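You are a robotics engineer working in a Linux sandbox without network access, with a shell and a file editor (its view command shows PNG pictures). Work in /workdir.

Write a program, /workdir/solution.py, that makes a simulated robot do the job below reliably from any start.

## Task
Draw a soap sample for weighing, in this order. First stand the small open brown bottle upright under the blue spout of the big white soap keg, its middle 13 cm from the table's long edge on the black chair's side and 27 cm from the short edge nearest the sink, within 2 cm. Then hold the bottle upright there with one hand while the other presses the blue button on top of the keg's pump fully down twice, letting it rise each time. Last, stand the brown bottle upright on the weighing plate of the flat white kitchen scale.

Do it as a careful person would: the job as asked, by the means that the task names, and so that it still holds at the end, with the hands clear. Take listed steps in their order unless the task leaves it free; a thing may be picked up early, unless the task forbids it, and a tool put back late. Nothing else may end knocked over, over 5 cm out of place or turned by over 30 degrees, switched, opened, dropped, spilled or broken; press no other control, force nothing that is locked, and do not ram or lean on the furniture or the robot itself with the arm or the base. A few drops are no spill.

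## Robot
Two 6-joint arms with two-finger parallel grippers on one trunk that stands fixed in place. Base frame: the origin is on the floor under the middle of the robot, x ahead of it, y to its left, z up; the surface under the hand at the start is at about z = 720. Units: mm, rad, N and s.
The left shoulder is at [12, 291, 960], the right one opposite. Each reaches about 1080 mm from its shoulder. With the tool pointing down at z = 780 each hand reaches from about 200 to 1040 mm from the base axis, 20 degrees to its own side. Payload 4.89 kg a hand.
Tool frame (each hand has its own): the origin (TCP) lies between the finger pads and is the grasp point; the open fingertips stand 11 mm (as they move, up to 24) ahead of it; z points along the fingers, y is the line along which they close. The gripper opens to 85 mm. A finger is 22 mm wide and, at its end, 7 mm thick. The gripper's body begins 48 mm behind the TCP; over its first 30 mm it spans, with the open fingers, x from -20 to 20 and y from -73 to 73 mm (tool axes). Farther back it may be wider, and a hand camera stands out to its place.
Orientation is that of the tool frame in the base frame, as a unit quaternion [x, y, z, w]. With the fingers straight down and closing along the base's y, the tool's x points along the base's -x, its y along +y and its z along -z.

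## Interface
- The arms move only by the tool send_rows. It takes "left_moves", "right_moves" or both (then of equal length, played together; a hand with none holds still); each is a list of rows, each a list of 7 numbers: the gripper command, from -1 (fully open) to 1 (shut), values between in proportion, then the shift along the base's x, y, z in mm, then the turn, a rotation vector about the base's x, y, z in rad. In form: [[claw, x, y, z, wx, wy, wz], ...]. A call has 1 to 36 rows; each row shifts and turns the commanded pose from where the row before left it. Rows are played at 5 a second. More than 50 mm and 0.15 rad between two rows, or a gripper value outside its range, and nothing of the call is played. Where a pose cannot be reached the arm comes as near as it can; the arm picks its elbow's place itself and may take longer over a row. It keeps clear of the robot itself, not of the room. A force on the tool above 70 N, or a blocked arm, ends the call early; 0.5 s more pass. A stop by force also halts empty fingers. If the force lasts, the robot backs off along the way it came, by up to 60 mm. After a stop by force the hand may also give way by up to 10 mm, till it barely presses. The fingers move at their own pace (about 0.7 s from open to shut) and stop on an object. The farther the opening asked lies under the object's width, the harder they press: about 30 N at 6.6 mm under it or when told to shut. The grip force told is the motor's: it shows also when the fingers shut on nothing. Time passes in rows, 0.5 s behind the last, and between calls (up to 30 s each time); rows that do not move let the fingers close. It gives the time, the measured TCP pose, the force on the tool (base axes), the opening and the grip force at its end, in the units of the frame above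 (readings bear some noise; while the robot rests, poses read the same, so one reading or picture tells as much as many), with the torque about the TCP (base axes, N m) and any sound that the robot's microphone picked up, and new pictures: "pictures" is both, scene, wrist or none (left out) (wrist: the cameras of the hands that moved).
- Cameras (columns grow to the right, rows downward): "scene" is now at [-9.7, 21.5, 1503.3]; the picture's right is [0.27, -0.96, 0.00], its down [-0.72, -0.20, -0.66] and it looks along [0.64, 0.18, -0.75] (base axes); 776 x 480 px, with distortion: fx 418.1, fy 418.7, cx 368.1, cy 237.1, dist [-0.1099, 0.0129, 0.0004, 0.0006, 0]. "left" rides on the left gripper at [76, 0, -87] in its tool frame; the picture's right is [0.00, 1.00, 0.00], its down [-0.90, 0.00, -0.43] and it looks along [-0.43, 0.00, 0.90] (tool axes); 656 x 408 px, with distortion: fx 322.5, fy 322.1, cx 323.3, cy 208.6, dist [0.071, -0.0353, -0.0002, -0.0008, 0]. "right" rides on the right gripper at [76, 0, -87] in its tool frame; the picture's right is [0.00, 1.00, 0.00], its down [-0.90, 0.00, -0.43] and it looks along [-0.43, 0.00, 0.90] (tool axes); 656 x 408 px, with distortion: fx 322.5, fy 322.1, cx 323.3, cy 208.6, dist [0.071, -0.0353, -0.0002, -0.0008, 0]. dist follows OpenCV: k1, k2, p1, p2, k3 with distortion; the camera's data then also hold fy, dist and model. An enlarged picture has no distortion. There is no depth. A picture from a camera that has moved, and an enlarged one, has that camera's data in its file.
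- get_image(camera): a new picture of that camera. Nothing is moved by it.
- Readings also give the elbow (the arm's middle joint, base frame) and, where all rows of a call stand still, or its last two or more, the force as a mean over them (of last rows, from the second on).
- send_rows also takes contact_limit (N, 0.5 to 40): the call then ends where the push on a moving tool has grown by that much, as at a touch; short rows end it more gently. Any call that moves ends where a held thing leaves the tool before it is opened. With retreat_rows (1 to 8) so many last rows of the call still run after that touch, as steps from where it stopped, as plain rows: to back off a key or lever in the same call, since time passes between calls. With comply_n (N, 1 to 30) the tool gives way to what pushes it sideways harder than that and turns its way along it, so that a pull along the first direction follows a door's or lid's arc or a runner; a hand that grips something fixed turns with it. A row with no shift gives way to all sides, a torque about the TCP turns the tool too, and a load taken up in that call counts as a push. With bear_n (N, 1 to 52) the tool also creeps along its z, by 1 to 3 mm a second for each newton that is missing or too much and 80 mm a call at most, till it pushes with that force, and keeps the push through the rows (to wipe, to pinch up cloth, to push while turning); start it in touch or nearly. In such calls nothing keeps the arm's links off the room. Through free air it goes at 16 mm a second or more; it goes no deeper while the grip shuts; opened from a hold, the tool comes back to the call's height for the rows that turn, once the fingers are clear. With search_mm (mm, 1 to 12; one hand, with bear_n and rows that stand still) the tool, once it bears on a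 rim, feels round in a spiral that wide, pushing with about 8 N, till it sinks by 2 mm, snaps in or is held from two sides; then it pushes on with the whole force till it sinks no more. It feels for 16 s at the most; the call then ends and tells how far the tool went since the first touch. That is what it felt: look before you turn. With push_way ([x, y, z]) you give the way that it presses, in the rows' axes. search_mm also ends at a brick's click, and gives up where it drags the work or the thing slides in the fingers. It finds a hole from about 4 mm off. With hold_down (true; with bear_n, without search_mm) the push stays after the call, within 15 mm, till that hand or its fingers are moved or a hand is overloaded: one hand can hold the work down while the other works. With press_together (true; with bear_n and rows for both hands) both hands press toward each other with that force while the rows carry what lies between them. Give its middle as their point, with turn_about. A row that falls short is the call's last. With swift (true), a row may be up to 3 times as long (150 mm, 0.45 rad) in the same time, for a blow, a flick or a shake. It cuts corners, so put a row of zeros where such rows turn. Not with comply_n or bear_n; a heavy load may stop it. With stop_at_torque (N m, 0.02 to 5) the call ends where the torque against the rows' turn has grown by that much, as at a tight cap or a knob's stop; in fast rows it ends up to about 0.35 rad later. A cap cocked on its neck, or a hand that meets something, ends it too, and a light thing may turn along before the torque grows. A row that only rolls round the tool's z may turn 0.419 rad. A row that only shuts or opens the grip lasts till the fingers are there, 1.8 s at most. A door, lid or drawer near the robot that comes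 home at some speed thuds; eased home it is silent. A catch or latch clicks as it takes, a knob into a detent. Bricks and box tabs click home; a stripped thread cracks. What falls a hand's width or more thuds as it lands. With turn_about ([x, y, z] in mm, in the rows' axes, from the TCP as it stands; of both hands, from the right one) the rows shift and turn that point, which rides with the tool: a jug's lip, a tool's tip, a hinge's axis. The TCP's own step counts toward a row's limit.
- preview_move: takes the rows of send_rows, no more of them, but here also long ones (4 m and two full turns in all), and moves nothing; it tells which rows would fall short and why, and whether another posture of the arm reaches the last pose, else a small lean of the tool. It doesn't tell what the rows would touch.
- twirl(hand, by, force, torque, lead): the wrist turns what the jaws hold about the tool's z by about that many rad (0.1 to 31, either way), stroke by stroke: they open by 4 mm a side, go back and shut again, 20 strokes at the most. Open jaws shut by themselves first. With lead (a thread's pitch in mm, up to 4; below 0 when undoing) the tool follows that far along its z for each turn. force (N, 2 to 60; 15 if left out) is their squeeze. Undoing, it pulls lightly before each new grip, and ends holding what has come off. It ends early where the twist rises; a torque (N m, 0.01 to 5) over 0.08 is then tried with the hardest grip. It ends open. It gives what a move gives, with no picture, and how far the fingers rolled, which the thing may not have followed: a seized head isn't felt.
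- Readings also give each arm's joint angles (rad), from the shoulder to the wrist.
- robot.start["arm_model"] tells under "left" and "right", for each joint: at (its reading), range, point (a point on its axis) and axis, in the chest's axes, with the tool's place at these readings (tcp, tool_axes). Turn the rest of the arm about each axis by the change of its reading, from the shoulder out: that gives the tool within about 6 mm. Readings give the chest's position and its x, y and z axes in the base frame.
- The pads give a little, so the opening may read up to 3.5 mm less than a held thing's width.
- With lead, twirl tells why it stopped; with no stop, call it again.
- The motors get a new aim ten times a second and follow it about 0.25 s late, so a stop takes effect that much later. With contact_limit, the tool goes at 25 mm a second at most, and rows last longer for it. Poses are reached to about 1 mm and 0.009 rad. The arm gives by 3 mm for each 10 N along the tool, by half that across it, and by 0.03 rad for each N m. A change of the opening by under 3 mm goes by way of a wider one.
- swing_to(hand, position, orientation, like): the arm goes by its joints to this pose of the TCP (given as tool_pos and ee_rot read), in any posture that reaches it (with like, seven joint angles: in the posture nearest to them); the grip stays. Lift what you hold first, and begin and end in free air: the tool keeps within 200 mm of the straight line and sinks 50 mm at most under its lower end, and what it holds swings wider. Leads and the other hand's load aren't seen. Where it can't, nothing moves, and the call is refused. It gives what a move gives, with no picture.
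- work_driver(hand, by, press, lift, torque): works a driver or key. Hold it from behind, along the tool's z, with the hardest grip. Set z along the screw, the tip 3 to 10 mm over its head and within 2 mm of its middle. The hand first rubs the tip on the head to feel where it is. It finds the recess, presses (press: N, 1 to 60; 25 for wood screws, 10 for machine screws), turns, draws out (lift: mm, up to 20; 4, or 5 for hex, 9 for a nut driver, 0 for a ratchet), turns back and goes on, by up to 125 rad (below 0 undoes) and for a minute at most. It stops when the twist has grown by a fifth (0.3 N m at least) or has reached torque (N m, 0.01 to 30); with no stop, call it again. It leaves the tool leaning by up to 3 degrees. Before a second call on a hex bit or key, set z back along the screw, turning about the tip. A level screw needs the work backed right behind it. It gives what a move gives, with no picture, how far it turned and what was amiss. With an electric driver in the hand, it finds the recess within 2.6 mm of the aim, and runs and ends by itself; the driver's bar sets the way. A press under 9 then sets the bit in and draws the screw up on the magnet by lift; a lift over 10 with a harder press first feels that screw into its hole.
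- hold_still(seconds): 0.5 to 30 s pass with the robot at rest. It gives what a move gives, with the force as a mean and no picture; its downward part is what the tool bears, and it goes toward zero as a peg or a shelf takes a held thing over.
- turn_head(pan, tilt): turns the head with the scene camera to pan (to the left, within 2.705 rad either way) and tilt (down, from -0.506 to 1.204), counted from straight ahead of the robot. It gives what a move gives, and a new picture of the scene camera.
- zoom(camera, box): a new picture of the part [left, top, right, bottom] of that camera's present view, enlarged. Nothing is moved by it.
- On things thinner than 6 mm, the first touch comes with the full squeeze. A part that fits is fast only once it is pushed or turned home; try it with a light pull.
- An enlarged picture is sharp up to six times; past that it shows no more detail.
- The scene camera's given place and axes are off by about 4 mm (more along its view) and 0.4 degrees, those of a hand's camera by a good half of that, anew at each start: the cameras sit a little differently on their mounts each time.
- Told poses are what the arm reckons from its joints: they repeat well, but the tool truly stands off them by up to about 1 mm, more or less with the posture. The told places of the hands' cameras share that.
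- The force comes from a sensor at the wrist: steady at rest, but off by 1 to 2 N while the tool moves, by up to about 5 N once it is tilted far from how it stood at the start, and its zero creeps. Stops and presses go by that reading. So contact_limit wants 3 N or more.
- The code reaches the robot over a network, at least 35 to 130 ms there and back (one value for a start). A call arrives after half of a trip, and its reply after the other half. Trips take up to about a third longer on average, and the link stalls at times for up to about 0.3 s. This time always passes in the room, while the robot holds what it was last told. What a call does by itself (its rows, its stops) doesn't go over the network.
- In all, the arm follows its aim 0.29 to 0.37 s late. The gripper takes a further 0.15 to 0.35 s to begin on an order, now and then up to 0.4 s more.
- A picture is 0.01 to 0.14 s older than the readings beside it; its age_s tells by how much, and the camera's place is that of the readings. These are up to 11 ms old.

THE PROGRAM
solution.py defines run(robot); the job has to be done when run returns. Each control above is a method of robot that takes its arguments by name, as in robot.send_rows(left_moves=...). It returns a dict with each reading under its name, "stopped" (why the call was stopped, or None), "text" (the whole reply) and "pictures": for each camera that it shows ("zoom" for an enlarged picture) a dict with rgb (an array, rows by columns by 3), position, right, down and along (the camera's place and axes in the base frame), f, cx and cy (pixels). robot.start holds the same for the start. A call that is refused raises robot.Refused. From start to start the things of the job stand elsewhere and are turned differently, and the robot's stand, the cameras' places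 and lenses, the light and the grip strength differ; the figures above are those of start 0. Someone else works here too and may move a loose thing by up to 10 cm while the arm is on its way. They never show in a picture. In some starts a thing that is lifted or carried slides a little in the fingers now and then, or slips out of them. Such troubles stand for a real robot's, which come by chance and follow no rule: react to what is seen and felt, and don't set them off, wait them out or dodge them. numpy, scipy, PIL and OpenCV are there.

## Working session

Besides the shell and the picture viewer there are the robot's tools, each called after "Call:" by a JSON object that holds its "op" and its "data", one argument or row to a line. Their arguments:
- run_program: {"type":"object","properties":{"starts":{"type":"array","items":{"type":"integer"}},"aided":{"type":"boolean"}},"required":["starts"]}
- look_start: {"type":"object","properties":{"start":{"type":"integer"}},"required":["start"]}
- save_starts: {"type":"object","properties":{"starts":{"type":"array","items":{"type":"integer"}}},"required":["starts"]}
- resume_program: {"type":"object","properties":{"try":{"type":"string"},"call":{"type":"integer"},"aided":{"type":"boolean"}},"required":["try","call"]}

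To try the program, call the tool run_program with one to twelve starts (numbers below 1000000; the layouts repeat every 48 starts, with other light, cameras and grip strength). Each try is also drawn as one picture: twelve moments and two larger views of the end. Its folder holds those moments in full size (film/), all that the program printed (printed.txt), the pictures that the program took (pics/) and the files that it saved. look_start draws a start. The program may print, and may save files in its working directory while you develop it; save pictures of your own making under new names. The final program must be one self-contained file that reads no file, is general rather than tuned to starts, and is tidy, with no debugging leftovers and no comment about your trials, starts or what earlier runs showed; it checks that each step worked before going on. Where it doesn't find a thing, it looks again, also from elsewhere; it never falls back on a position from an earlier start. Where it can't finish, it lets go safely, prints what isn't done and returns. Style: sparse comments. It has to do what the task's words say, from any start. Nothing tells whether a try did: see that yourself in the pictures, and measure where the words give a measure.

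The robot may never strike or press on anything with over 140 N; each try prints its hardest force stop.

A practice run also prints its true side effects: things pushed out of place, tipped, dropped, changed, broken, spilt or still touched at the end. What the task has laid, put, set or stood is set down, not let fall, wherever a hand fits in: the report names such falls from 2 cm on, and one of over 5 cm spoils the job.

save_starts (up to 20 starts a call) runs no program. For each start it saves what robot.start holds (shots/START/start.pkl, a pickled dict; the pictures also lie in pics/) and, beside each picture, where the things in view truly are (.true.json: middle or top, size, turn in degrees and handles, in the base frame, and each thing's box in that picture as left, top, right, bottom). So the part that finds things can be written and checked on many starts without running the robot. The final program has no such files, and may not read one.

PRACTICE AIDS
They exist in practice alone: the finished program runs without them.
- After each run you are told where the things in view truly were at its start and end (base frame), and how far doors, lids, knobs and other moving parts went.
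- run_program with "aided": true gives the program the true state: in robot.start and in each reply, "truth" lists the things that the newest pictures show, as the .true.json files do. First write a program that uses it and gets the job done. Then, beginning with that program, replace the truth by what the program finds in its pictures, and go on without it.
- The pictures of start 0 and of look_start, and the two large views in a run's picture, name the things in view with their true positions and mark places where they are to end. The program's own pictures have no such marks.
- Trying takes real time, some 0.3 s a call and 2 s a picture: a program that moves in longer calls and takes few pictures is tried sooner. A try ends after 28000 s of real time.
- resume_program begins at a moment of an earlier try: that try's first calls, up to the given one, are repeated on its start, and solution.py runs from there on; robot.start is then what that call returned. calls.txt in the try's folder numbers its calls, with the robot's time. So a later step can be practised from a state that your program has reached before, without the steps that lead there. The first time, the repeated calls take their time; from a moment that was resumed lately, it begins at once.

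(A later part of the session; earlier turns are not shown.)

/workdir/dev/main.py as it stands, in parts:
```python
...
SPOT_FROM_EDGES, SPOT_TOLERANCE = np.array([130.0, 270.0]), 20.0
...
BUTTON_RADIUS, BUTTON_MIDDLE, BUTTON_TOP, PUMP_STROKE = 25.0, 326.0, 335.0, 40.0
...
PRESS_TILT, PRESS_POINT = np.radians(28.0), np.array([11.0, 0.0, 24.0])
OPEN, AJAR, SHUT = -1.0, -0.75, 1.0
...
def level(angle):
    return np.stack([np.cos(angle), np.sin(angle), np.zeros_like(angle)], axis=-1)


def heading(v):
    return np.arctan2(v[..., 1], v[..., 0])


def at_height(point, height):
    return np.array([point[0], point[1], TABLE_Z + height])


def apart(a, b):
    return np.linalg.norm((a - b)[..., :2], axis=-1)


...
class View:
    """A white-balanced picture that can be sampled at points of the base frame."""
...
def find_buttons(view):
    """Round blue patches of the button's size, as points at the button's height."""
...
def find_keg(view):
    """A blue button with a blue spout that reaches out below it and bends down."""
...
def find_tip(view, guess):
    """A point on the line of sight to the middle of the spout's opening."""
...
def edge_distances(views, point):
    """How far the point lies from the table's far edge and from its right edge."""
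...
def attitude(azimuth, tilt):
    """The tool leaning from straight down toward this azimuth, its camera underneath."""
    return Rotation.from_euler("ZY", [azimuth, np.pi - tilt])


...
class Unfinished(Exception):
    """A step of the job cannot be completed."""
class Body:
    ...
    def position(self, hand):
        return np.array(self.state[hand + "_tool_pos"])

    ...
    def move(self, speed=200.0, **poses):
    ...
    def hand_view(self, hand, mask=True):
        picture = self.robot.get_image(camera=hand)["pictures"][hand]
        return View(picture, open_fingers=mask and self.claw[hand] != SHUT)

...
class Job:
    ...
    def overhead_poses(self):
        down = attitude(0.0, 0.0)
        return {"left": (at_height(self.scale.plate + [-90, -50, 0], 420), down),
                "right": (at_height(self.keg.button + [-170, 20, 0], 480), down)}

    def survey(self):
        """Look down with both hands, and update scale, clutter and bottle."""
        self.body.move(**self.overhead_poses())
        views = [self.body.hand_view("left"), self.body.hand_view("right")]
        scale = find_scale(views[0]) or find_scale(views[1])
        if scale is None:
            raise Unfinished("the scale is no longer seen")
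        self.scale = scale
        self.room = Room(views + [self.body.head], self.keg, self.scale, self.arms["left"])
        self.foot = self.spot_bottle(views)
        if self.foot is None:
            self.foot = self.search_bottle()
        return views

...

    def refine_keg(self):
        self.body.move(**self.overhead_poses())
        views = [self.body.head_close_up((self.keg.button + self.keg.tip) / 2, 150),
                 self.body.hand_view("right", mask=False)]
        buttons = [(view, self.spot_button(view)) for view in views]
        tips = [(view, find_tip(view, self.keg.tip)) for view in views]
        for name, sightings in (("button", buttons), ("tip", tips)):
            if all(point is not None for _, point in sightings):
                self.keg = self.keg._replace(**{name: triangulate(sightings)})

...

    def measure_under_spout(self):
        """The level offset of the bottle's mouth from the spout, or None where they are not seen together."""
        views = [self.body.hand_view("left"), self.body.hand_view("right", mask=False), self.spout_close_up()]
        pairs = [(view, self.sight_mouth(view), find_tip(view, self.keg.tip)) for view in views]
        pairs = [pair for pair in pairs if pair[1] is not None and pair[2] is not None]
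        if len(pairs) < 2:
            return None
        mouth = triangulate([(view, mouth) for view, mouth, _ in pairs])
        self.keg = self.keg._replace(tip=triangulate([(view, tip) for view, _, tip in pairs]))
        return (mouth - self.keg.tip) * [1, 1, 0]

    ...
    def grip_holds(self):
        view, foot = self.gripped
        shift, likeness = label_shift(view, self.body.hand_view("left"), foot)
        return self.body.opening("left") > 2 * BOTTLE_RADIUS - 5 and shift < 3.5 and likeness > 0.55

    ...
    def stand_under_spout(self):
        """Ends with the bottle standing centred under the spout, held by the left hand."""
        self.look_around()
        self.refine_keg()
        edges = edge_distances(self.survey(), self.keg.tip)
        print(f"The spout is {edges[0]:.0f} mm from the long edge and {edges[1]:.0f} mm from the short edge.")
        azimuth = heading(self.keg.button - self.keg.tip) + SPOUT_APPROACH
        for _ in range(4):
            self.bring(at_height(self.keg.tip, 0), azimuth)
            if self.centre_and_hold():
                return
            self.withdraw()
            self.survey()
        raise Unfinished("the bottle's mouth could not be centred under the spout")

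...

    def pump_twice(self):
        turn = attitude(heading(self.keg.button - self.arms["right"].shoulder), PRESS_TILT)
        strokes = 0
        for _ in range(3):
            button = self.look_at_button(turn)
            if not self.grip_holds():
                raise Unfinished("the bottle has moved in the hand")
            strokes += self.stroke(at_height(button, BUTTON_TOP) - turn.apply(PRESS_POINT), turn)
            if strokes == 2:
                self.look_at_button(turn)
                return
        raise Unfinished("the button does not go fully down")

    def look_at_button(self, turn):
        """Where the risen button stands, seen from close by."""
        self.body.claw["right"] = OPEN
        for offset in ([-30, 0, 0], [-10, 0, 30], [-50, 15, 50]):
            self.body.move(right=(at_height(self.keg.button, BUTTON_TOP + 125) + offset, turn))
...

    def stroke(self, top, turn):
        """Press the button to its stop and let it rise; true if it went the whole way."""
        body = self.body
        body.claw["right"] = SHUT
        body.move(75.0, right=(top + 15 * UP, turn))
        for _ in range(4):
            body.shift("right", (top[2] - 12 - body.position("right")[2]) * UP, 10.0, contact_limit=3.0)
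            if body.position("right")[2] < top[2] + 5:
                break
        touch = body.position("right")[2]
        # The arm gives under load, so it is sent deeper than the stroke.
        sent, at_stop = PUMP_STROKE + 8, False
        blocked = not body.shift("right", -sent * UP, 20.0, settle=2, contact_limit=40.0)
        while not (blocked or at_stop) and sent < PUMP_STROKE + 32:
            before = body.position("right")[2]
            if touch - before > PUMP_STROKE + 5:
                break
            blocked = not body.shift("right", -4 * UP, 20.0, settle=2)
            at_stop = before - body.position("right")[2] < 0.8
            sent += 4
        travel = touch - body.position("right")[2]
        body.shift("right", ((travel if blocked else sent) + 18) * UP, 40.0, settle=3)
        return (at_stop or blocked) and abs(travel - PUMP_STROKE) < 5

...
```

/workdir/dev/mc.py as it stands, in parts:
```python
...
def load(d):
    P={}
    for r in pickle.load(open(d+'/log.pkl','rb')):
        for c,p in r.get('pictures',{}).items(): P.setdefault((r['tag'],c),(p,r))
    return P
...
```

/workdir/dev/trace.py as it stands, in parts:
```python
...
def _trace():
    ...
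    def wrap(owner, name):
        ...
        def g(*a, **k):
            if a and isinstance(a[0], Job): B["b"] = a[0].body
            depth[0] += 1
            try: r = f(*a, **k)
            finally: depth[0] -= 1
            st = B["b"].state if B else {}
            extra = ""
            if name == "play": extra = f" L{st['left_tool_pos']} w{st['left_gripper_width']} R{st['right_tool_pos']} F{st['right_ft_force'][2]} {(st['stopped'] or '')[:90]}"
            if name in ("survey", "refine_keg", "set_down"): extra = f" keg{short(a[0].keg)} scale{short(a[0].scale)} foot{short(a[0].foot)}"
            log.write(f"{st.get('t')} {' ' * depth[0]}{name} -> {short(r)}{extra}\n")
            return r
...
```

```bash
cd /workdir && cat runs/007_start1/trace.txt | cut -c1-220
```

```text
2.3   play -> True L[429.9, 379.7, 1249.6] w85.2 R[430.0, -379.7, 1249.6] F-1.4 
3.6   find_keg -> ([ 890.8 -159.6 1046. ],[892.7  -9.6 855. ])
3.6   find_scale -> ([665.  247.5 738. ],0.00)
3.6  look_around -> None
7.0   play -> True L[593.0, 198.1, 1140.3] w85.2 R[720.9, -139.6, 1199.6] F-0.9 
7.0   spot_button -> [ 887.3 -160.2 1046. ]
7.0   spot_button -> [ 868.4 -161.2 1046. ]
7.0   find_tip -> [892.8  -7.2 850. ]
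7.0   find_tip -> None
7.0  refine_keg -> None keg([ 854.3 -158.8 1061.7],[892.7  -9.6 855. ]) scale([665.  247.5 738. ],0.00) footNone
8.4   play -> True L[592.9, 197.2, 1140.2] w85.2 R[684.0, -139.2, 1199.8] F-0.6 
8.4   find_scale -> ([655.  242.5 738. ],-0.02)
8.4    find_bottle -> ([654.  -42.2 720. ],1.00)
8.4    find_bottle -> ([653.3 -47.4 720. ],1.00)
8.4   spot_bottle -> [654.  -42.2 720. ]
8.4  survey -> (V[ 518  197 1227],V[ 609 -139 1288]) keg([ 854.3 -158.8 1061.7],[892.7  -9.6 855. ]) scale([655.  242.5 738. ],-0.02) foot[654.  -42.2 720. ]
8.4  edge_distances -> [104. 268.]
8.4    grip_azimuth -> -0.92
13.1    play -> True L[597.4, 32.5, 937.5] w74.4 R[684.2, -139.2, 1199.9] F-0.7 
13.1      find_bottle -> ([656.5 -42.2 720. ],0.90)
13.1     spot_bottle -> [656.5 -42.2 720. ]
13.1    still_there -> ([656.5 -42.2 720. ],True)
14.9    play -> True L[599.5, 31.8, 858.7] w74.4 R[684.1, -139.1, 1199.9] F-0.9 
14.9      find_bottle -> ([656.6 -43.3 720. ],0.93)
14.9     spot_bottle -> [656.6 -43.3 720. ]
14.9    still_there -> ([656.6 -43.3 720. ],True)
16.6    play -> True L[630.6, -8.4, 809.2] w74.4 R[684.1, -139.2, 1199.9] F-0.4 
16.6      find_bottle -> ([659.  -46.7 720. ],0.97)
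16.6     spot_bottle -> [659.  -46.7 720. ]
16.6    still_there -> ([659.  -46.7 720. ],True)
18.5     play -> True L[658.0, -45.6, 766.6] w74.4 R[684.1, -139.1, 1199.9] F-0.3 
20.9     play -> True L[657.9, -45.5, 766.5] w38.8 R[684.1, -139.1, 1199.9] F-0.6 
20.9    grip -> True
20.9   pick_up -> None
20.9   route -> (([659.  -46.7 737. ],-0.92),([688.  -17.6 737. ],-0.79),([725.    1.3 737. ],-0.79),([768.9   1.3 737. ],-0.79),([811.8   1.3 737. ],-0.79),([854.6   1.3 737. ],-0.79),([892.7  -9.6 737. ],-0.99))
22.4    play -> True L[658.0, -45.3, 783.1] w38.8 R[684.2, -139.1, 1199.8] F-0.8 
22.4     label_shift -> (0.00,0.97)
22.4    grip_holds -> True
24.2    play -> True L[687.3, -16.7, 783.5] w38.8 R[684.1, -139.0, 1199.9] F-0.3 
24.2     label_shift -> (0.00,0.96)
24.2    grip_holds -> True
26.1    play -> True L[723.9, 2.5, 783.5] w38.4 R[684.1, -139.1, 1199.9] F-1.2 
26.1     label_shift -> (18.20,0.61)
26.1    grip_holds -> False
26.1   carry -> False
27.5    play -> False L[723.8, 2.4, 783.2] w38.4 R[684.1, -139.1, 1199.9] F-0.7 stopped in row 4 (left hand): the force on the tool changed by as much as was asked; the c
28.7    play -> False L[723.7, 2.5, 783.2] w38.4 R[684.1, -139.1, 1199.9] F-0.6 stopped in row 3 (left hand): the force on the tool changed by as much as was asked; the c
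28.7   set_down -> None keg([ 854.3 -158.8 1061.7],[892.7  -9.6 855. ]) scale([655.  242.5 738. ],-0.02) foot[724.7   1.5 720. ]
30.4    play -> True L[723.7, 2.5, 783.2] w74.4 R[684.1, -139.1, 1199.9] F-0.9 
32.5    play -> True L[659.1, 67.4, 857.8] w74.4 R[684.2, -139.0, 1199.8] F-0.7 
32.5   let_go -> None
34.1    play -> True L[659.1, 67.6, 938.3] w74.4 R[684.1, -139.0, 1199.8] F-0.7 
34.1   withdraw -> None
34.1    grip_azimuth -> -0.79
35.3    play -> True L[659.0, 67.6, 938.2] w74.4 R[684.1, -139.1, 1199.9] F-0.3 
35.3      find_bottle -> ([722.3   8.8 720. ],0.92)
35.3     spot_bottle -> [722.3   8.8 720. ]
35.3    still_there -> ([722.3   8.8 720. ],True)
37.0    play -> True L[655.8, 74.4, 858.5] w74.4 R[684.2, -139.1, 1199.9] F-0.5 
37.0      find_bottle -> ([722.5   7.7 720. ],0.99)
37.0     spot_bottle -> [722.5   7.7 720. ]
37.0    still_there -> ([722.5   7.7 720. ],True)
38.7    play -> True L[691.4, 38.6, 808.8] w74.4 R[684.1, -139.2, 1199.9] F0.3 
38.7      find_bottle -> ([719.5  10.3 720. ],0.98)
38.7     spot_bottle -> [719.5  10.3 720. ]
38.7    still_there -> ([719.5  10.3 720. ],True)
40.5     play -> True L[718.6, 11.4, 766.9] w74.4 R[684.1, -139.2, 1199.9] F-0.7 
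42.4     play -> True L[718.5, 11.4, 766.8] w38.8 R[684.1, -139.1, 1199.9] F-0.3 
42.4    grip -> True
42.4   pick_up -> None
42.4   route -> (([719.5  10.3 737. ],-0.79),([754.6  14.4 737. ],-0.79),([789.6   3.  737. ],-0.79),([825.3   2.4 737. ],-0.79),([862.2   2.4 737. ],-0.79),([892.7  -9.6 737. ],-0.99))
43.9    play -> True L[718.6, 11.4, 783.1] w38.8 R[684.1, -139.0, 1199.9] F-0.5 
43.9     label_shift -> (0.00,0.97)
43.9    grip_holds -> True
45.5    play -> True L[754.1, 15.6, 783.6] w38.8 R[684.1, -139.1, 1199.9] F-0.6 
45.5     label_shift -> (0.00,0.97)
45.5    grip_holds -> True
47.3    play -> True L[788.1, 3.5, 783.2] w38.8 R[684.1, -139.1, 1199.9] F-0.5 
47.3     label_shift -> (0.00,0.97)
47.3    grip_holds -> True
49.1    play -> True L[824.8, 3.4, 783.9] w38.8 R[684.1, -139.1, 1199.9] F-0.5 
49.1     label_shift -> (0.00,0.97)
49.1    grip_holds -> True
50.9    play -> True L[861.0, 3.4, 783.6] w38.8 R[684.1, -139.1, 1199.9] F-0.2 
50.9     label_shift -> (0.00,0.97)
50.9    grip_holds -> True
52.5    play -> True L[892.3, -8.4, 783.4] w38.8 R[684.1, -139.0, 1199.9] F-0.5 
52.5     label_shift -> (0.00,0.97)
52.5    grip_holds -> True
52.5   carry -> True
55.9    play -> False L[892.2, -8.5, 766.8] w38.8 R[684.1, -139.1, 1199.9] F-0.6 stopped in row 14 (left hand): the force on the tool changed by as much as was asked; the 
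55.9   set_down -> None keg([ 854.3 -158.8 1061.7],[892.7  -9.6 855. ]) scale([655.  242.5 738. ],-0.02) foot[893.   -9.7 720. ]
58.0    play -> True L[892.2, -8.5, 766.8] w74.7 R[684.1, -139.1, 1199.9] F-0.3 
60.3    play -> True L[840.7, 68.6, 858.6] w74.7 R[684.1, -139.0, 1199.8] F-0.7 
60.3   let_go -> None
60.3  bring -> None
60.3    sight_mouth -> [895.2  -8.2 819.6]
60.3    find_tip -> [877.7 -19.6 854.5]
60.3    sight_mouth -> [893.4 -10.5 813.4]
60.3    find_tip -> [889.3  -2.1 821.2]
60.3    sight_mouth -> [893.   -6.5 831.4]
60.3    find_tip -> [892.8  -7.4 849.7]
60.3   measure_under_spout -> [22.8  0.8 -0. ]
60.3   sight_mouth -> [893.   -6.5 831.5]
62.3   play -> True L[868.6, 26.7, 808.3] w74.7 R[684.1, -139.2, 1199.9] F0.2 
62.3     find_bottle -> ([895.1  -8.2 720. ],0.98)
62.3    spot_bottle -> [895.1  -8.2 720. ]
62.3   still_there -> ([895.1  -8.2 720. ],True)
64.0    play -> True L[892.6, -8.8, 766.6] w74.7 R[684.1, -139.2, 1199.9] F-0.5 
66.6    play -> True L[892.6, -8.8, 766.5] w38.4 R[684.1, -139.1, 1199.9] F-0.7 
66.6   grip -> True
67.8    play -> True L[892.3, -8.8, 771.3] w38.4 R[684.1, -139.1, 1199.8] F-0.8 
67.8     label_shift -> (0.00,0.98)
67.8    grip_holds -> True
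69.2    play -> True L[869.8, -9.2, 771.9] w38.4 R[684.1, -139.1, 1199.8] F-0.9 
69.2     label_shift -> (0.00,0.96)
69.2    grip_holds -> True
69.2   carry -> True
71.2    play -> False L[870.1, -8.8, 766.6] w38.4 R[684.1, -139.1, 1199.9] F-0.9 stopped in row 7 (left hand): the force on the tool changed by as much as was asked; the c
71.2   set_down -> None keg([ 854.3 -158.8 1061.7],[872.1 -10.1 855.3]) scale([655.  242.5 738. ],-0.02) foot[870.9 -10.  720. ]
73.0    play -> True L[870.1, -8.8, 766.6] w74.4 R[684.1, -139.1, 1199.9] F-0.6 
75.3    play -> True L[818.3, 67.5, 858.1] w74.4 R[684.1, -139.0, 1199.8] F-0.7 
75.3   let_go -> None
75.3    sight_mouth -> [872.9  -8.6 819.5]
75.3    find_tip -> [872.7  -9.8 855.3]
75.3    sight_mouth -> [871.2 -10.6 813. ]
75.3    find_tip -> [872.1 -10.1 851.2]
75.3    sight_mouth -> [870.9  -6.7 831. ]
75.3    find_tip -> [872.2  -7.2 864.9]
75.3   measure_under_spout -> [ 0.2  0.2 -0. ]
75.3   sight_mouth -> [870.9  -6.7 831. ]
77.2   play -> True L[847.2, 25.9, 808.8] w74.4 R[684.1, -139.2, 1199.9] F-0.2 
77.2     find_bottle -> ([872.4  -8.  720. ],0.99)
77.2    spot_bottle -> [872.4  -8.  720. ]
77.2   still_there -> ([872.4  -8.  720. ],True)
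79.0    play -> True L[870.2, -8.7, 766.6] w74.4 R[684.1, -139.2, 1199.9] F-0.4 
81.5    play -> True L[870.2, -8.7, 766.5] w38.4 R[684.1, -139.1, 1199.9] F-0.4 
81.5   grip -> True
81.5   sight_mouth -> [870.9  -6.5 831.2]
81.5  centre_and_hold -> True
81.5 stand_under_spout -> None
83.8   play -> True L[870.2, -8.7, 766.5] w38.4 R[824.6, -159.6, 1180.0] F0.4 
83.8   spot_button -> [ 851.  -164.9 1046. ]
83.8  look_at_button -> [ 852.6 -161.8 1053.9]
83.8   label_shift -> (0.00,0.98)
83.8  grip_holds -> True
86.2   play -> True L[870.2, -8.6, 766.5] w38.4 R[851.5, -162.1, 1096.3] F0.3 
89.0   play -> False L[870.2, -8.7, 766.5] w38.4 R[851.0, -162.2, 1080.7] F0.6 stopped in row 12 (right hand): the force on the tool changed by as much as was asked; the
92.5   play -> True L[869.8, -8.7, 766.8] w38.4 R[850.3, -162.1, 1042.4] F17.0 
93.9   play -> True L[869.8, -8.7, 766.9] w38.4 R[850.2, -162.1, 1039.7] F19.1 
95.2   play -> True L[869.7, -8.6, 767.1] w38.4 R[850.1, -162.1, 1039.6] F24.6 
98.5   play -> True L[870.2, -8.7, 766.5] w38.4 R[851.3, -162.2, 1098.4] F-0.4 
98.5  stroke -> True
100.0   play -> True L[870.1, -8.7, 766.5] w38.4 R[823.5, -158.9, 1180.6] F0.1 
100.0   spot_button -> None
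101.2   play -> True L[870.1, -8.8, 766.5] w38.4 R[844.2, -159.0, 1209.0] F-0.7 
101.2   spot_button -> [ 856.7 -163.8 1046. ]
101.2  look_at_button -> [ 855.5 -161.3 1053.9]
101.2   label_shift -> (0.00,0.98)
101.2  grip_holds -> True
104.0   play -> True L[870.2, -8.7, 766.5] w38.4 R[854.8, -160.7, 1097.2] F0.5 
106.5   play -> False L[870.2, -8.7, 766.5] w38.4 R[854.6, -160.6, 1081.5] F0.6 stopped in row 10 (right hand): the force on the tool changed by as much as was asked; the
110.0   play -> True L[869.9, -8.7, 766.7] w38.4 R[854.1, -160.5, 1043.9] F18.1 
111.3   play -> True L[869.9, -8.7, 766.8] w38.4 R[854.1, -160.5, 1041.2] F19.8 
112.7   play -> True L[869.7, -8.6, 766.9] w38.4 R[854.0, -160.5, 1041.1] F26.8 
116.0   play -> True L[870.2, -8.7, 766.5] w38.4 R[854.4, -160.5, 1099.7] F-0.3 
116.0  stroke -> True
117.5   play -> True L[870.2, -8.7, 766.5] w38.4 R[824.6, -159.3, 1179.6] F-0.3 
117.5   spot_button -> [ 850.6 -164.9 1046. ]
117.5  look_at_button -> [ 852.4 -161.8 1053.9]
117.5 pump_twice -> None
119.3   play -> True L[870.2, -8.7, 766.5] w74.7 R[824.6, -159.2, 1179.6] F-0.4 
121.6   play -> True L[818.9, 68.0, 858.6] w74.7 R[824.5, -159.2, 1179.7] F-0.2 
121.6  let_go -> None
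123.1   play -> True L[819.0, 67.8, 938.0] w74.7 R[824.5, -159.3, 1179.7] F0.2 
123.1  withdraw -> None
126.5   play -> True L[582.8, 191.6, 1140.0] w74.7 R[683.9, -138.9, 1200.3] F-0.6 
126.5   find_scale -> ([655.  242.5 738. ],-0.02)
126.5    find_bottle -> (None,0.65)
126.5    find_bottle -> (None,0.65)
126.5    find_bottle -> ([868.2 -12.  720. ],1.00)
126.5   spot_bottle -> [868.2 -12.  720. ]
126.5  survey -> (V[ 507  191 1226],V[ 608 -138 1288]) keg([ 854.3 -158.8 1061.7],[872.3  -9.8 855.5]) scale([655.  242.5 738. ],-0.02) foot[868.2 -12.  720. ]
126.5  grip_azimuth -> -0.52
126.5    grip_azimuth -> -0.79
131.1    play -> True L[802.8, 54.3, 938.6] w74.7 R[683.9, -139.1, 1200.3] F-0.4 
131.1      find_bottle -> ([872.   -6.8 720. ],0.88)
131.1     spot_bottle -> [872.   -6.8 720. ]
131.1    still_there -> ([872.   -6.8 720. ],True)
132.9    play -> True L[806.2, 59.3, 857.8] w74.7 R[683.9, -139.0, 1200.3] F-0.7 
132.9      find_bottle -> ([872.  -7. 720.],0.94)
132.9     spot_bottle -> [872.  -7. 720.]
132.9    still_there -> ([872.  -7. 720.],True)
134.6    play -> True L[841.0, 24.1, 809.6] w74.7 R[684.0, -139.2, 1200.2] F-0.1 
134.6      find_bottle -> ([872.2  -7.8 720. ],0.96)
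134.6     spot_bottle -> [872.2  -7.8 720. ]
134.6    still_there -> ([872.2  -7.8 720. ],True)
136.6     play -> True L[871.2, -6.5, 765.6] w74.7 R[683.9, -139.1, 1200.3] F-0.3 
138.3     play -> True L[871.2, -6.5, 765.6] w39.7 R[683.9, -139.0, 1200.2] F-0.7 
138.3    grip -> True
138.3   pick_up -> None
138.3   route -> (([872.2  -7.8 737. ],-0.79),([839.1   4.2 737. ],-0.79),([800.9  20.3 737. ],-0.79),([770.6  50.7 737. ],-0.79),([742.3  80.3 737. ],-0.67),([733.  118.1 737. ],-0.52),([733.  118.1 755. ],-0.52),([733.
139.8    play -> True L[871.1, -6.5, 783.6] w39.7 R[684.0, -139.0, 1200.2] F-0.5 
139.8     label_shift -> (0.00,0.96)
139.8    grip_holds -> True
141.4    play -> True L[838.4, 4.8, 783.4] w39.7 R[683.9, -138.9, 1200.2] F-0.4 
141.4     label_shift -> (0.00,0.96)
141.4    grip_holds -> True
143.3    play -> True L[800.0, 20.9, 784.1] w39.7 R[684.0, -139.0, 1200.2] F-0.5 
143.3     label_shift -> (0.00,0.96)
143.3    grip_holds -> True
145.1    play -> True L[769.7, 51.6, 782.5] w39.7 R[684.0, -139.0, 1200.2] F-0.4 
145.1     label_shift -> (0.00,0.95)
145.1    grip_holds -> True
146.9    play -> True L[740.9, 81.2, 783.6] w39.7 R[684.0, -138.9, 1200.2] F-0.3 
146.9     label_shift -> (0.00,0.95)
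146.9    grip_holds -> True
148.7    play -> True L[731.8, 119.2, 783.3] w39.7 R[684.0, -139.0, 1200.2] F0.0 
148.7     label_shift -> (0.00,0.94)
148.7    grip_holds -> True
150.1    play -> True L[731.8, 119.1, 801.5] w39.7 R[684.0, -139.0, 1200.2] F0.0 
150.1     label_shift -> (0.00,0.94)
150.1    grip_holds -> True
151.7    play -> True L[731.9, 148.8, 801.4] w39.1 R[684.0, -138.9, 1200.2] F-0.7 
151.7     label_shift -> (0.00,0.80)
151.7    grip_holds -> True
153.3    play -> True L[727.9, 184.1, 801.6] w39.1 R[684.0, -138.9, 1200.3] F-0.3 
153.3     label_shift -> (0.00,0.81)
153.3    grip_holds -> True
155.1    play -> True L[701.7, 214.7, 802.1] w39.1 R[684.0, -139.0, 1200.2] F-0.6 
155.1     label_shift -> (0.00,0.81)
155.1    grip_holds -> True
156.9    play -> True L[671.9, 242.2, 800.5] w39.1 R[684.0, -139.0, 1200.2] F-0.6 
156.9     label_shift -> (0.00,0.81)
156.9    grip_holds -> True
156.9   carry -> True
160.5    play -> False L[672.0, 242.7, 783.8] w39.1 R[684.0, -139.0, 1200.2] F0.1 stopped in row 15 (left hand): the force on the tool changed by as much as was asked; the 
160.5   set_down -> None keg([ 854.3 -158.8 1061.7],[872.3  -9.8 855.5]) scale([655.  242.5 738. ],-0.02) foot[673.2 242.  738. ]
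162.2    play -> True L[672.0, 242.6, 783.8] w75.3 R[683.9, -139.0, 1200.2] F0.1 
164.5    play -> True L[591.6, 289.0, 876.0] w75.3 R[683.9, -139.0, 1200.2] F-0.9 
164.5   let_go -> None
164.5  bring -> None
166.0   play -> True L[592.5, 289.1, 956.7] w75.3 R[683.9, -138.9, 1200.2] F0.2 
166.0  withdraw -> None
168.7   play -> True L[582.9, 191.5, 1140.6] w75.3 R[684.0, -139.0, 1200.2] F-0.8 
168.7   find_scale -> ([655.  242.5 738. ],-0.02)
168.7    find_bottle -> ([680.7 246.9 720. ],0.93)
168.7    find_bottle -> ([674.5 244.9 738. ],0.96)
168.7    find_bottle -> ([675.8 254.6 720. ],1.00)
168.7    find_bottle -> ([673.3 240.6 738. ],1.00)
168.7   spot_bottle -> [673.3 240.6 738. ]
168.7  survey -> (V[ 508  192 1227],V[ 608 -138 1288]) keg([ 854.3 -158.8 1061.7],[872.3  -9.8 855.5]) scale([655.  242.5 738. ],-0.02) foot[673.3 240.6 738. ]
168.7 stand_on_scale -> None
```

View /workdir/runs/007_start1/film.png

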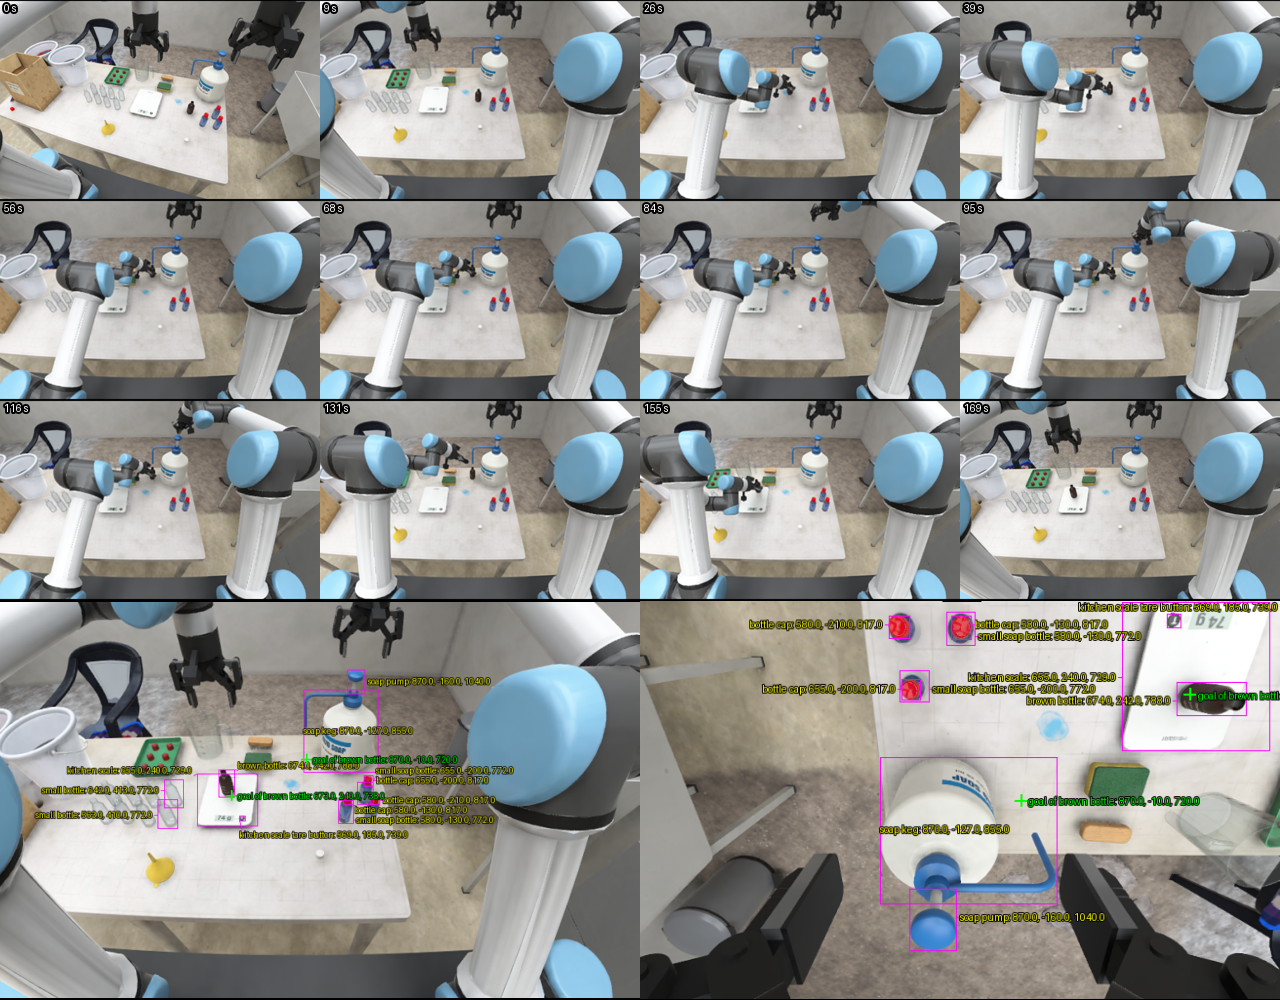

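```bash
cd /workdir && ls runs/007_start1/pics | grep png | tr '\n' ' '; cat dev/montage.py; head -c 900 runs/007_start1/pics/$(ls runs/007_start1/pics | grep zoom | grep json | head -1); echo; head -30 runs/007_start1/calls.txt | cut -c1-200
```

```text
000_left.png 000_right.png 000_scene.png 002_scene.png 004_zoom.png 005_right.png 007_left.png 008_right.png 011_left.png 014_left.png 016_left.png 020_left.png 022_left.png 024_left.png 027_left.png 035_left.png 037_left.png 040_left.png 043_left.png 046_left.png 048_left.png 050_left.png 053_left.png 055_left.png 057_left.png 062_left.png 063_right.png 064_zoom.png 065_zoom.png 068_left.png 071_left.png 074_left.png 076_left.png 081_left.png 082_right.png 083_zoom.png 084_zoom.png 086_left.png 090_left.png 091_zoom.png 093_right.png 094_left.png 105_right.png 108_right.png 109_left.png 119_right.png 125_left.png 126_right.png 129_left.png 131_left.png 133_left.png 137_left.png 139_left.png 141_left.png 143_left.png 145_left.png 148_left.png 150_left.png 152_left.png 154_left.png 156_left.png 159_left.png 161_left.png 168_left.png 169_right.png import sys
from PIL import Image, ImageDraw
def montage(paths,out,cols=3,scale=1.0):
    ims=[Image.open(p).convert('RGB') if isinstance(p,str) else Image.fromarray(p) for p in paths]
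    w=int(max(i.width for i in ims)*scale);h=int(max(i.height for i in ims)*scale)
    rows=(len(ims)+cols-1)//cols
    M=Image.new('RGB',(w*cols,h*rows))
    for k,i in enumerate(ims):
        i=i.resize((int(i.width*scale),int(i.height*scale)),Image.LANCZOS)
        if isinstance(paths[k],str): ImageDraw.Draw(i).text((2,2),paths[k][-40:],fill=(255,255,0))
        M.paste(i,((k%cols)*w,(k//cols)*h))
    M.save(out)
if __name__=='__main__':
    montage(sys.argv[4:],sys.argv[1],int(sys.argv[2]),float(sys.argv[3]))
{"position": [-7.1, -0.1, 1502.9], "right": [-0.0011, -1.0, 0.0], "down": [-0.7519, 0.0008, -0.6593], "along": [0.6593, -0.0007, -0.7519], "f": 1615.1, "cx": 252.7, "cy": 750.9, "age_s": 0.023}
1 2.3 s send_rows
2 3.6 s turn_head
3 7.0 s send_rows
4 7.1 s zoom
5 7.2 s get_image
6 8.4 s send_rows
7 8.5 s get_image
8 8.6 s get_image
9 13.1 s send_rows
10 13.2 s get_image
11 14.9 s send_rows
12 14.9 s get_image
13 16.6 s send_rows
14 16.6 s get_image
15 18.5 s send_rows
16 20.9 s send_rows
17 21.0 s get_image
18 22.4 s send_rows
19 22.5 s get_image
20 24.2 s send_rows
21 24.3 s get_image
22 26.1 s send_rows
23 26.1 s get_image
24 27.5 s send_rows
25 28.7 s send_rows
26 30.4 s send_rows
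27 32.5 s send_rows
28 34.1 s send_rows
29 35.3 s send_rows
30 35.3 s get_image
```

```bash
cd /workdir && P=runs/007_start1/pics && python3 dev/montage.py /tmp/m.png 3 0.8 $P/004_zoom.png $P/005_right.png $P/093_right.png $P/105_right.png $P/108_right.png $P/063_right.png $P/064_zoom.png $P/091_zoom.png $P/062_left.png
```

```text
(no output)
```

View /tmp/m.png

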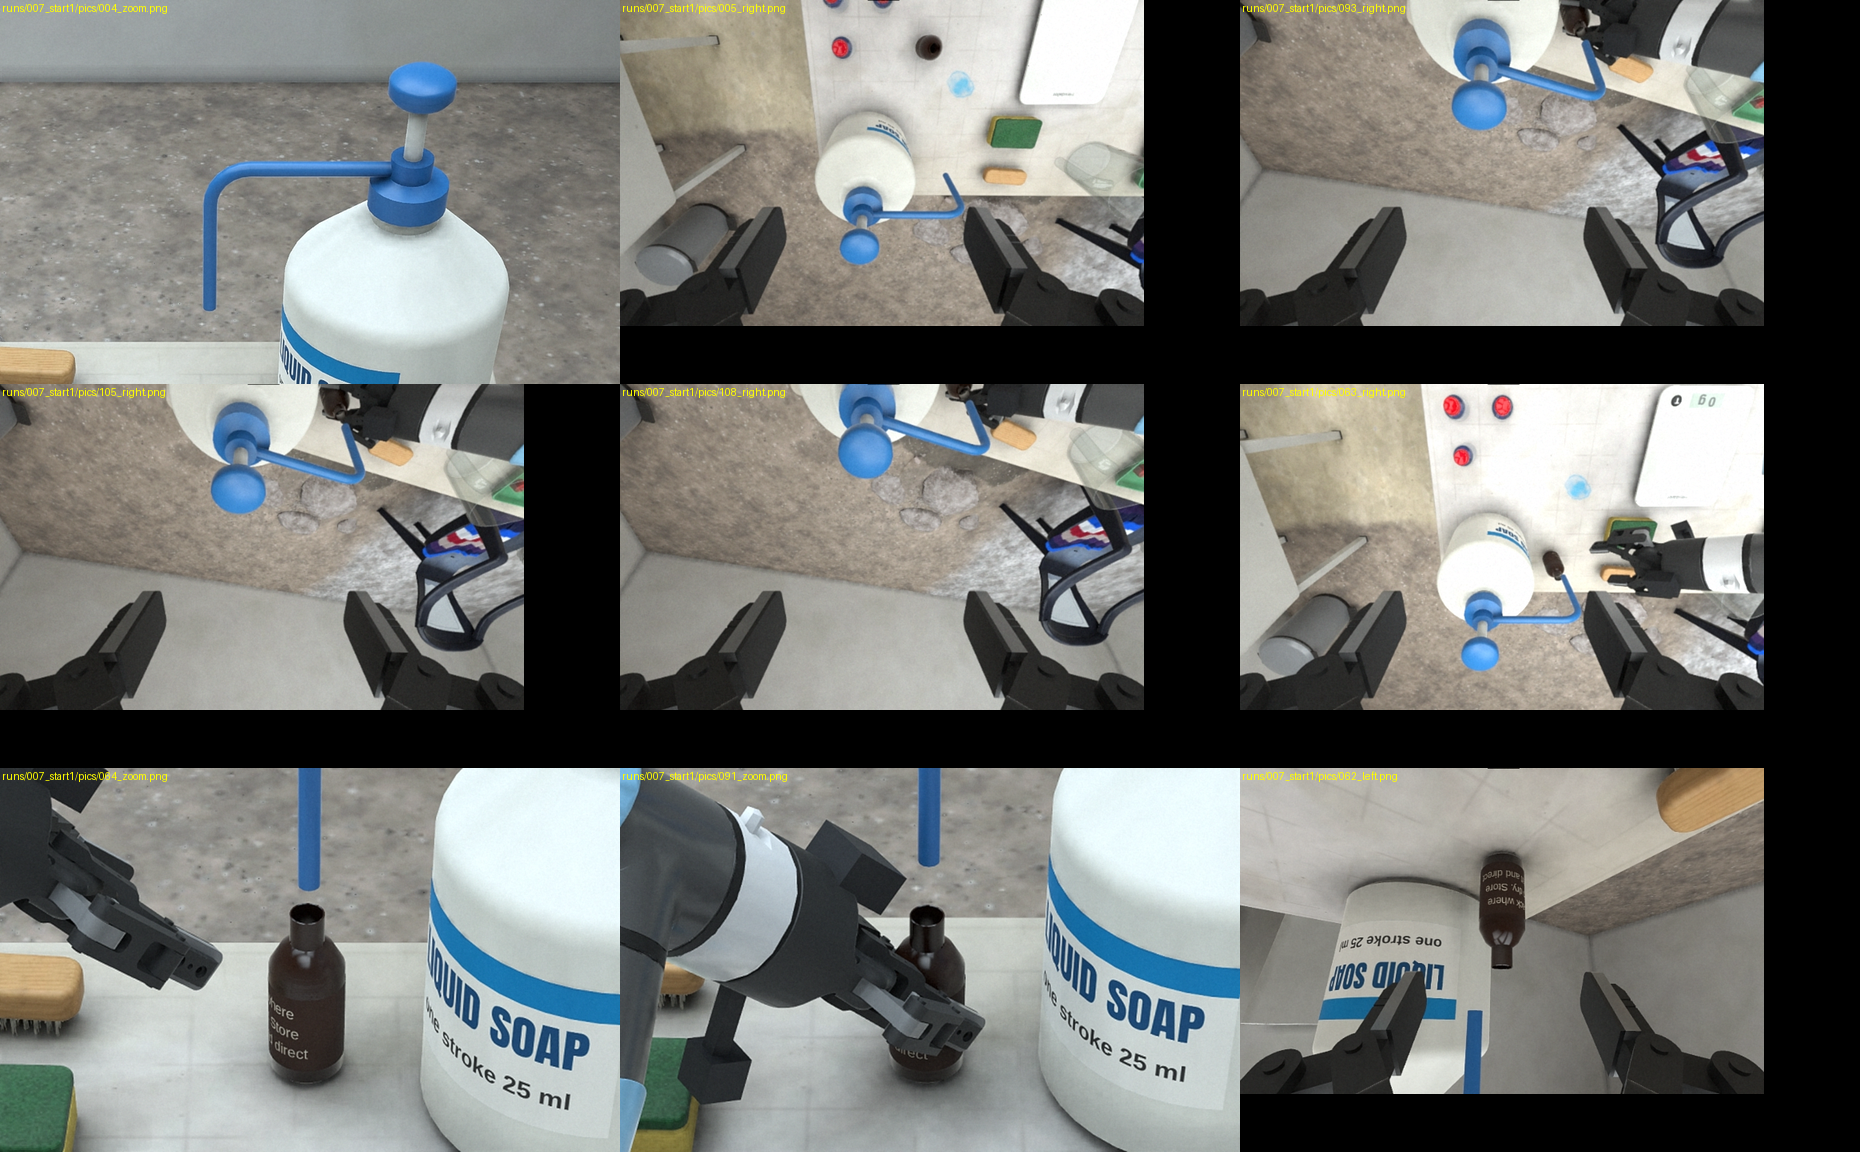

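```bash
cd /workdir && cat > dev/load.py <<'EOF'
import json, sys, numpy as np
from PIL import Image
sys.path.insert(0,'/workdir/dev')
import main as M
np.set_printoptions(precision=1, suppress=True, linewidth=200)
def pic(path):
    d=json.load(open(path[:-4]+'.json')); d['rgb']=np.array(Image.open(path).convert('RGB')); return d
def view(path,mask=False): return M.View(pic(path),mask)
EOF
cat runs/007_start1/pics/005_right.json; echo
cat > /tmp/t.py <<'EOF'
import sys; sys.path.insert(0,'/workdir/dev')
from load import *
for n in ('005','008','063','082','126','169','093','105'):
    v=view(f'/workdir/runs/007_start1/pics/{n}_right.png')
    k=M.find_keg(v); print(n,M.find_buttons(v),k)
    if k:
        t=M.find_tip(v,k.tip)
        if t is not None: print('   tip',t, v.position+(t-v.position)*(855-v.position[2])/(t[2]-v.position[2]))
EOF
python3 /tmp/t.py
```

```text
{"position": [645.1, -138.8, 1287.5], "right": [0.0006, 1.0, 0.0024], "down": [0.9027, -0.0016, 0.4302], "along": [0.4302, 0.0019, -0.9027], "f": 322.5, "cx": 323.3, "cy": 208.6, "fy": 322.1, "dist": [0.071, -0.0353, -0.0002, -0.0008, 0], "model": "radial", "age_s": 0.021}
005 [array([ 868.4, -161.2, 1046. ])] Keg(button=array([ 868.4, -161.2, 1046. ]), tip=array([868.4, -11.2, 855. ]))
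   tip [868.8 -11.7 856.5] [869.5 -11.3 855. ]
008 [array([ 868.7, -161.2, 1046. ])] Keg(button=array([ 868.7, -161.2, 1046. ]), tip=array([870.7, -11.3, 855. ]))
   tip [870.5 -11.  854. ] [869.9 -11.3 855. ]
063 [array([ 868.5, -161.3, 1046. ])] Keg(button=array([ 868.5, -161.3, 1046. ]), tip=array([870.5, -11.3, 855. ]))
   tip [870.5 -11.2 853.5] [869.5 -11.6 855. ]
082 [array([ 868.5, -161.2, 1046. ])] Keg(button=array([ 868.5, -161.2, 1046. ]), tip=array([870.5, -11.2, 855. ]))
   tip [870.4 -11.  854.2] [870.  -11.2 855. ]
126 [array([ 868.7, -161.3, 1046. ])] Keg(button=array([ 868.7, -161.3, 1046. ]), tip=array([870.7, -11.3, 855. ]))
   tip [870.5 -10.9 854. ] [869.9 -11.2 855. ]
169 [array([ 868.7, -161.3, 1046. ])] Keg(button=array([ 868.7, -161.3, 1046. ]), tip=array([870.6, -11.3, 855. ]))
   tip [870.5 -11.  854. ] [869.9 -11.3 855. ]
093 [array([ 851. , -164.9, 1046. ]), array([ 885.2,   89.7, 1046. ])] None
105 [array([ 883.6,   89.2, 1046. ])] None
```

```bash
cd /workdir && python3 - <<'EOF'
import re
s=open('dev/main.py').read()
a=s.index("    def refine_keg(self):"); b=s.index("    def measure_under_spout(self):")
s=s[:a]+'''    def look_at_keg(self, position, turn, within):
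        """Find the keg again from the right hand, with its button standing up."""
        for offset in ([0, 0, 0], [-30, -30, 0], [-20, 40, 15], [-50, 0, 0]):
            self.body.move(right=(position + offset, turn))
            keg = find_keg(self.body.hand_view("right", mask=False))
            if keg and apart(keg.button, self.keg.button) < within:
                return keg
        raise Unfinished("the pump's button is not seen standing up")

'''+s[b:]
s=s.replace('''        self.refine_keg()
        edges = edge_distances(self.survey(), self.keg.tip)
        print(f"The spout is {edges[0]:.0f} mm from the long edge and {edges[1]:.0f} mm from the short edge.")
''','''        self.body.move(**self.overhead_poses())
        self.keg = self.look_at_keg(*self.overhead_poses()["right"], within=70.0)
        edges = edge_distances(self.survey(), self.keg.tip)
        if np.linalg.norm(edges - SPOT_FROM_EDGES) > SPOT_TOLERANCE:
            print(f"The spout seems off the asked spot: {edges[0]:.0f} and {edges[1]:.0f} mm from the edges.")
''')
a=s.index("    def pump_twice(self):"); b=s.index("    def stroke(self, top, turn):")
s=s[:a]+'''    def pump_twice(self):
        azimuth = heading(self.keg.button - self.arms["right"].shoulder)
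        turn = attitude(azimuth, PRESS_TILT)
        lookout = at_height(self.keg.button, BUTTON_TOP + 110) - 85 * level(azimuth)
        self.body.claw["right"] = SHUT
        button = self.look_at_keg(lookout, turn, within=12.0).button
        strokes = 0
        for _ in range(3):
            if not self.grip_holds():
                raise Unfinished("the bottle has moved in the hand")
            strokes += self.stroke(at_height(button, BUTTON_TOP) - turn.apply(PRESS_POINT), turn)
            button = self.look_at_keg(lookout, turn, within=12.0).button
            if strokes == 2:
                return
        raise Unfinished("the button does not go fully down")

'''+s[b:]
open('dev/main.py','w').write(s)
t=open('dev/trace.py').read().replace('"refine_keg", ','')
open('dev/trace.py','w').write(t)
EOF
cat dev/main.py dev/trace.py > solution.py
cat > dev/brief.sh <<'EOF'
#!/bin/bash
# condensed traces
for d in "$@"; do echo "== $d"; grep -E "look_at_keg|edge_dist|survey|still_there -> .*False|grip -> False|grip_holds -> False|carry -> False|measure_under|centre_and_hold|stroke|search_bottle|find_keg -> None|find_scale -> None|find_tip -> None|sight_mouth -> None" $d/trace.txt | sed -E 's/ +/ /g; s/\(V\[[^]]*\],V\[[^]]*\]\) keg\([^)]*\)//' | cut -c1-130; echo "   min likeness: $(grep label_shift $d/trace.txt | sed -E 's/.*\((.*),(.*)\)/\2:\1/' | sort -n | head -4 | tr '\n' ' ')"; done
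EOF
chmod +x dev/brief.sh
```

```text
(no output)
```

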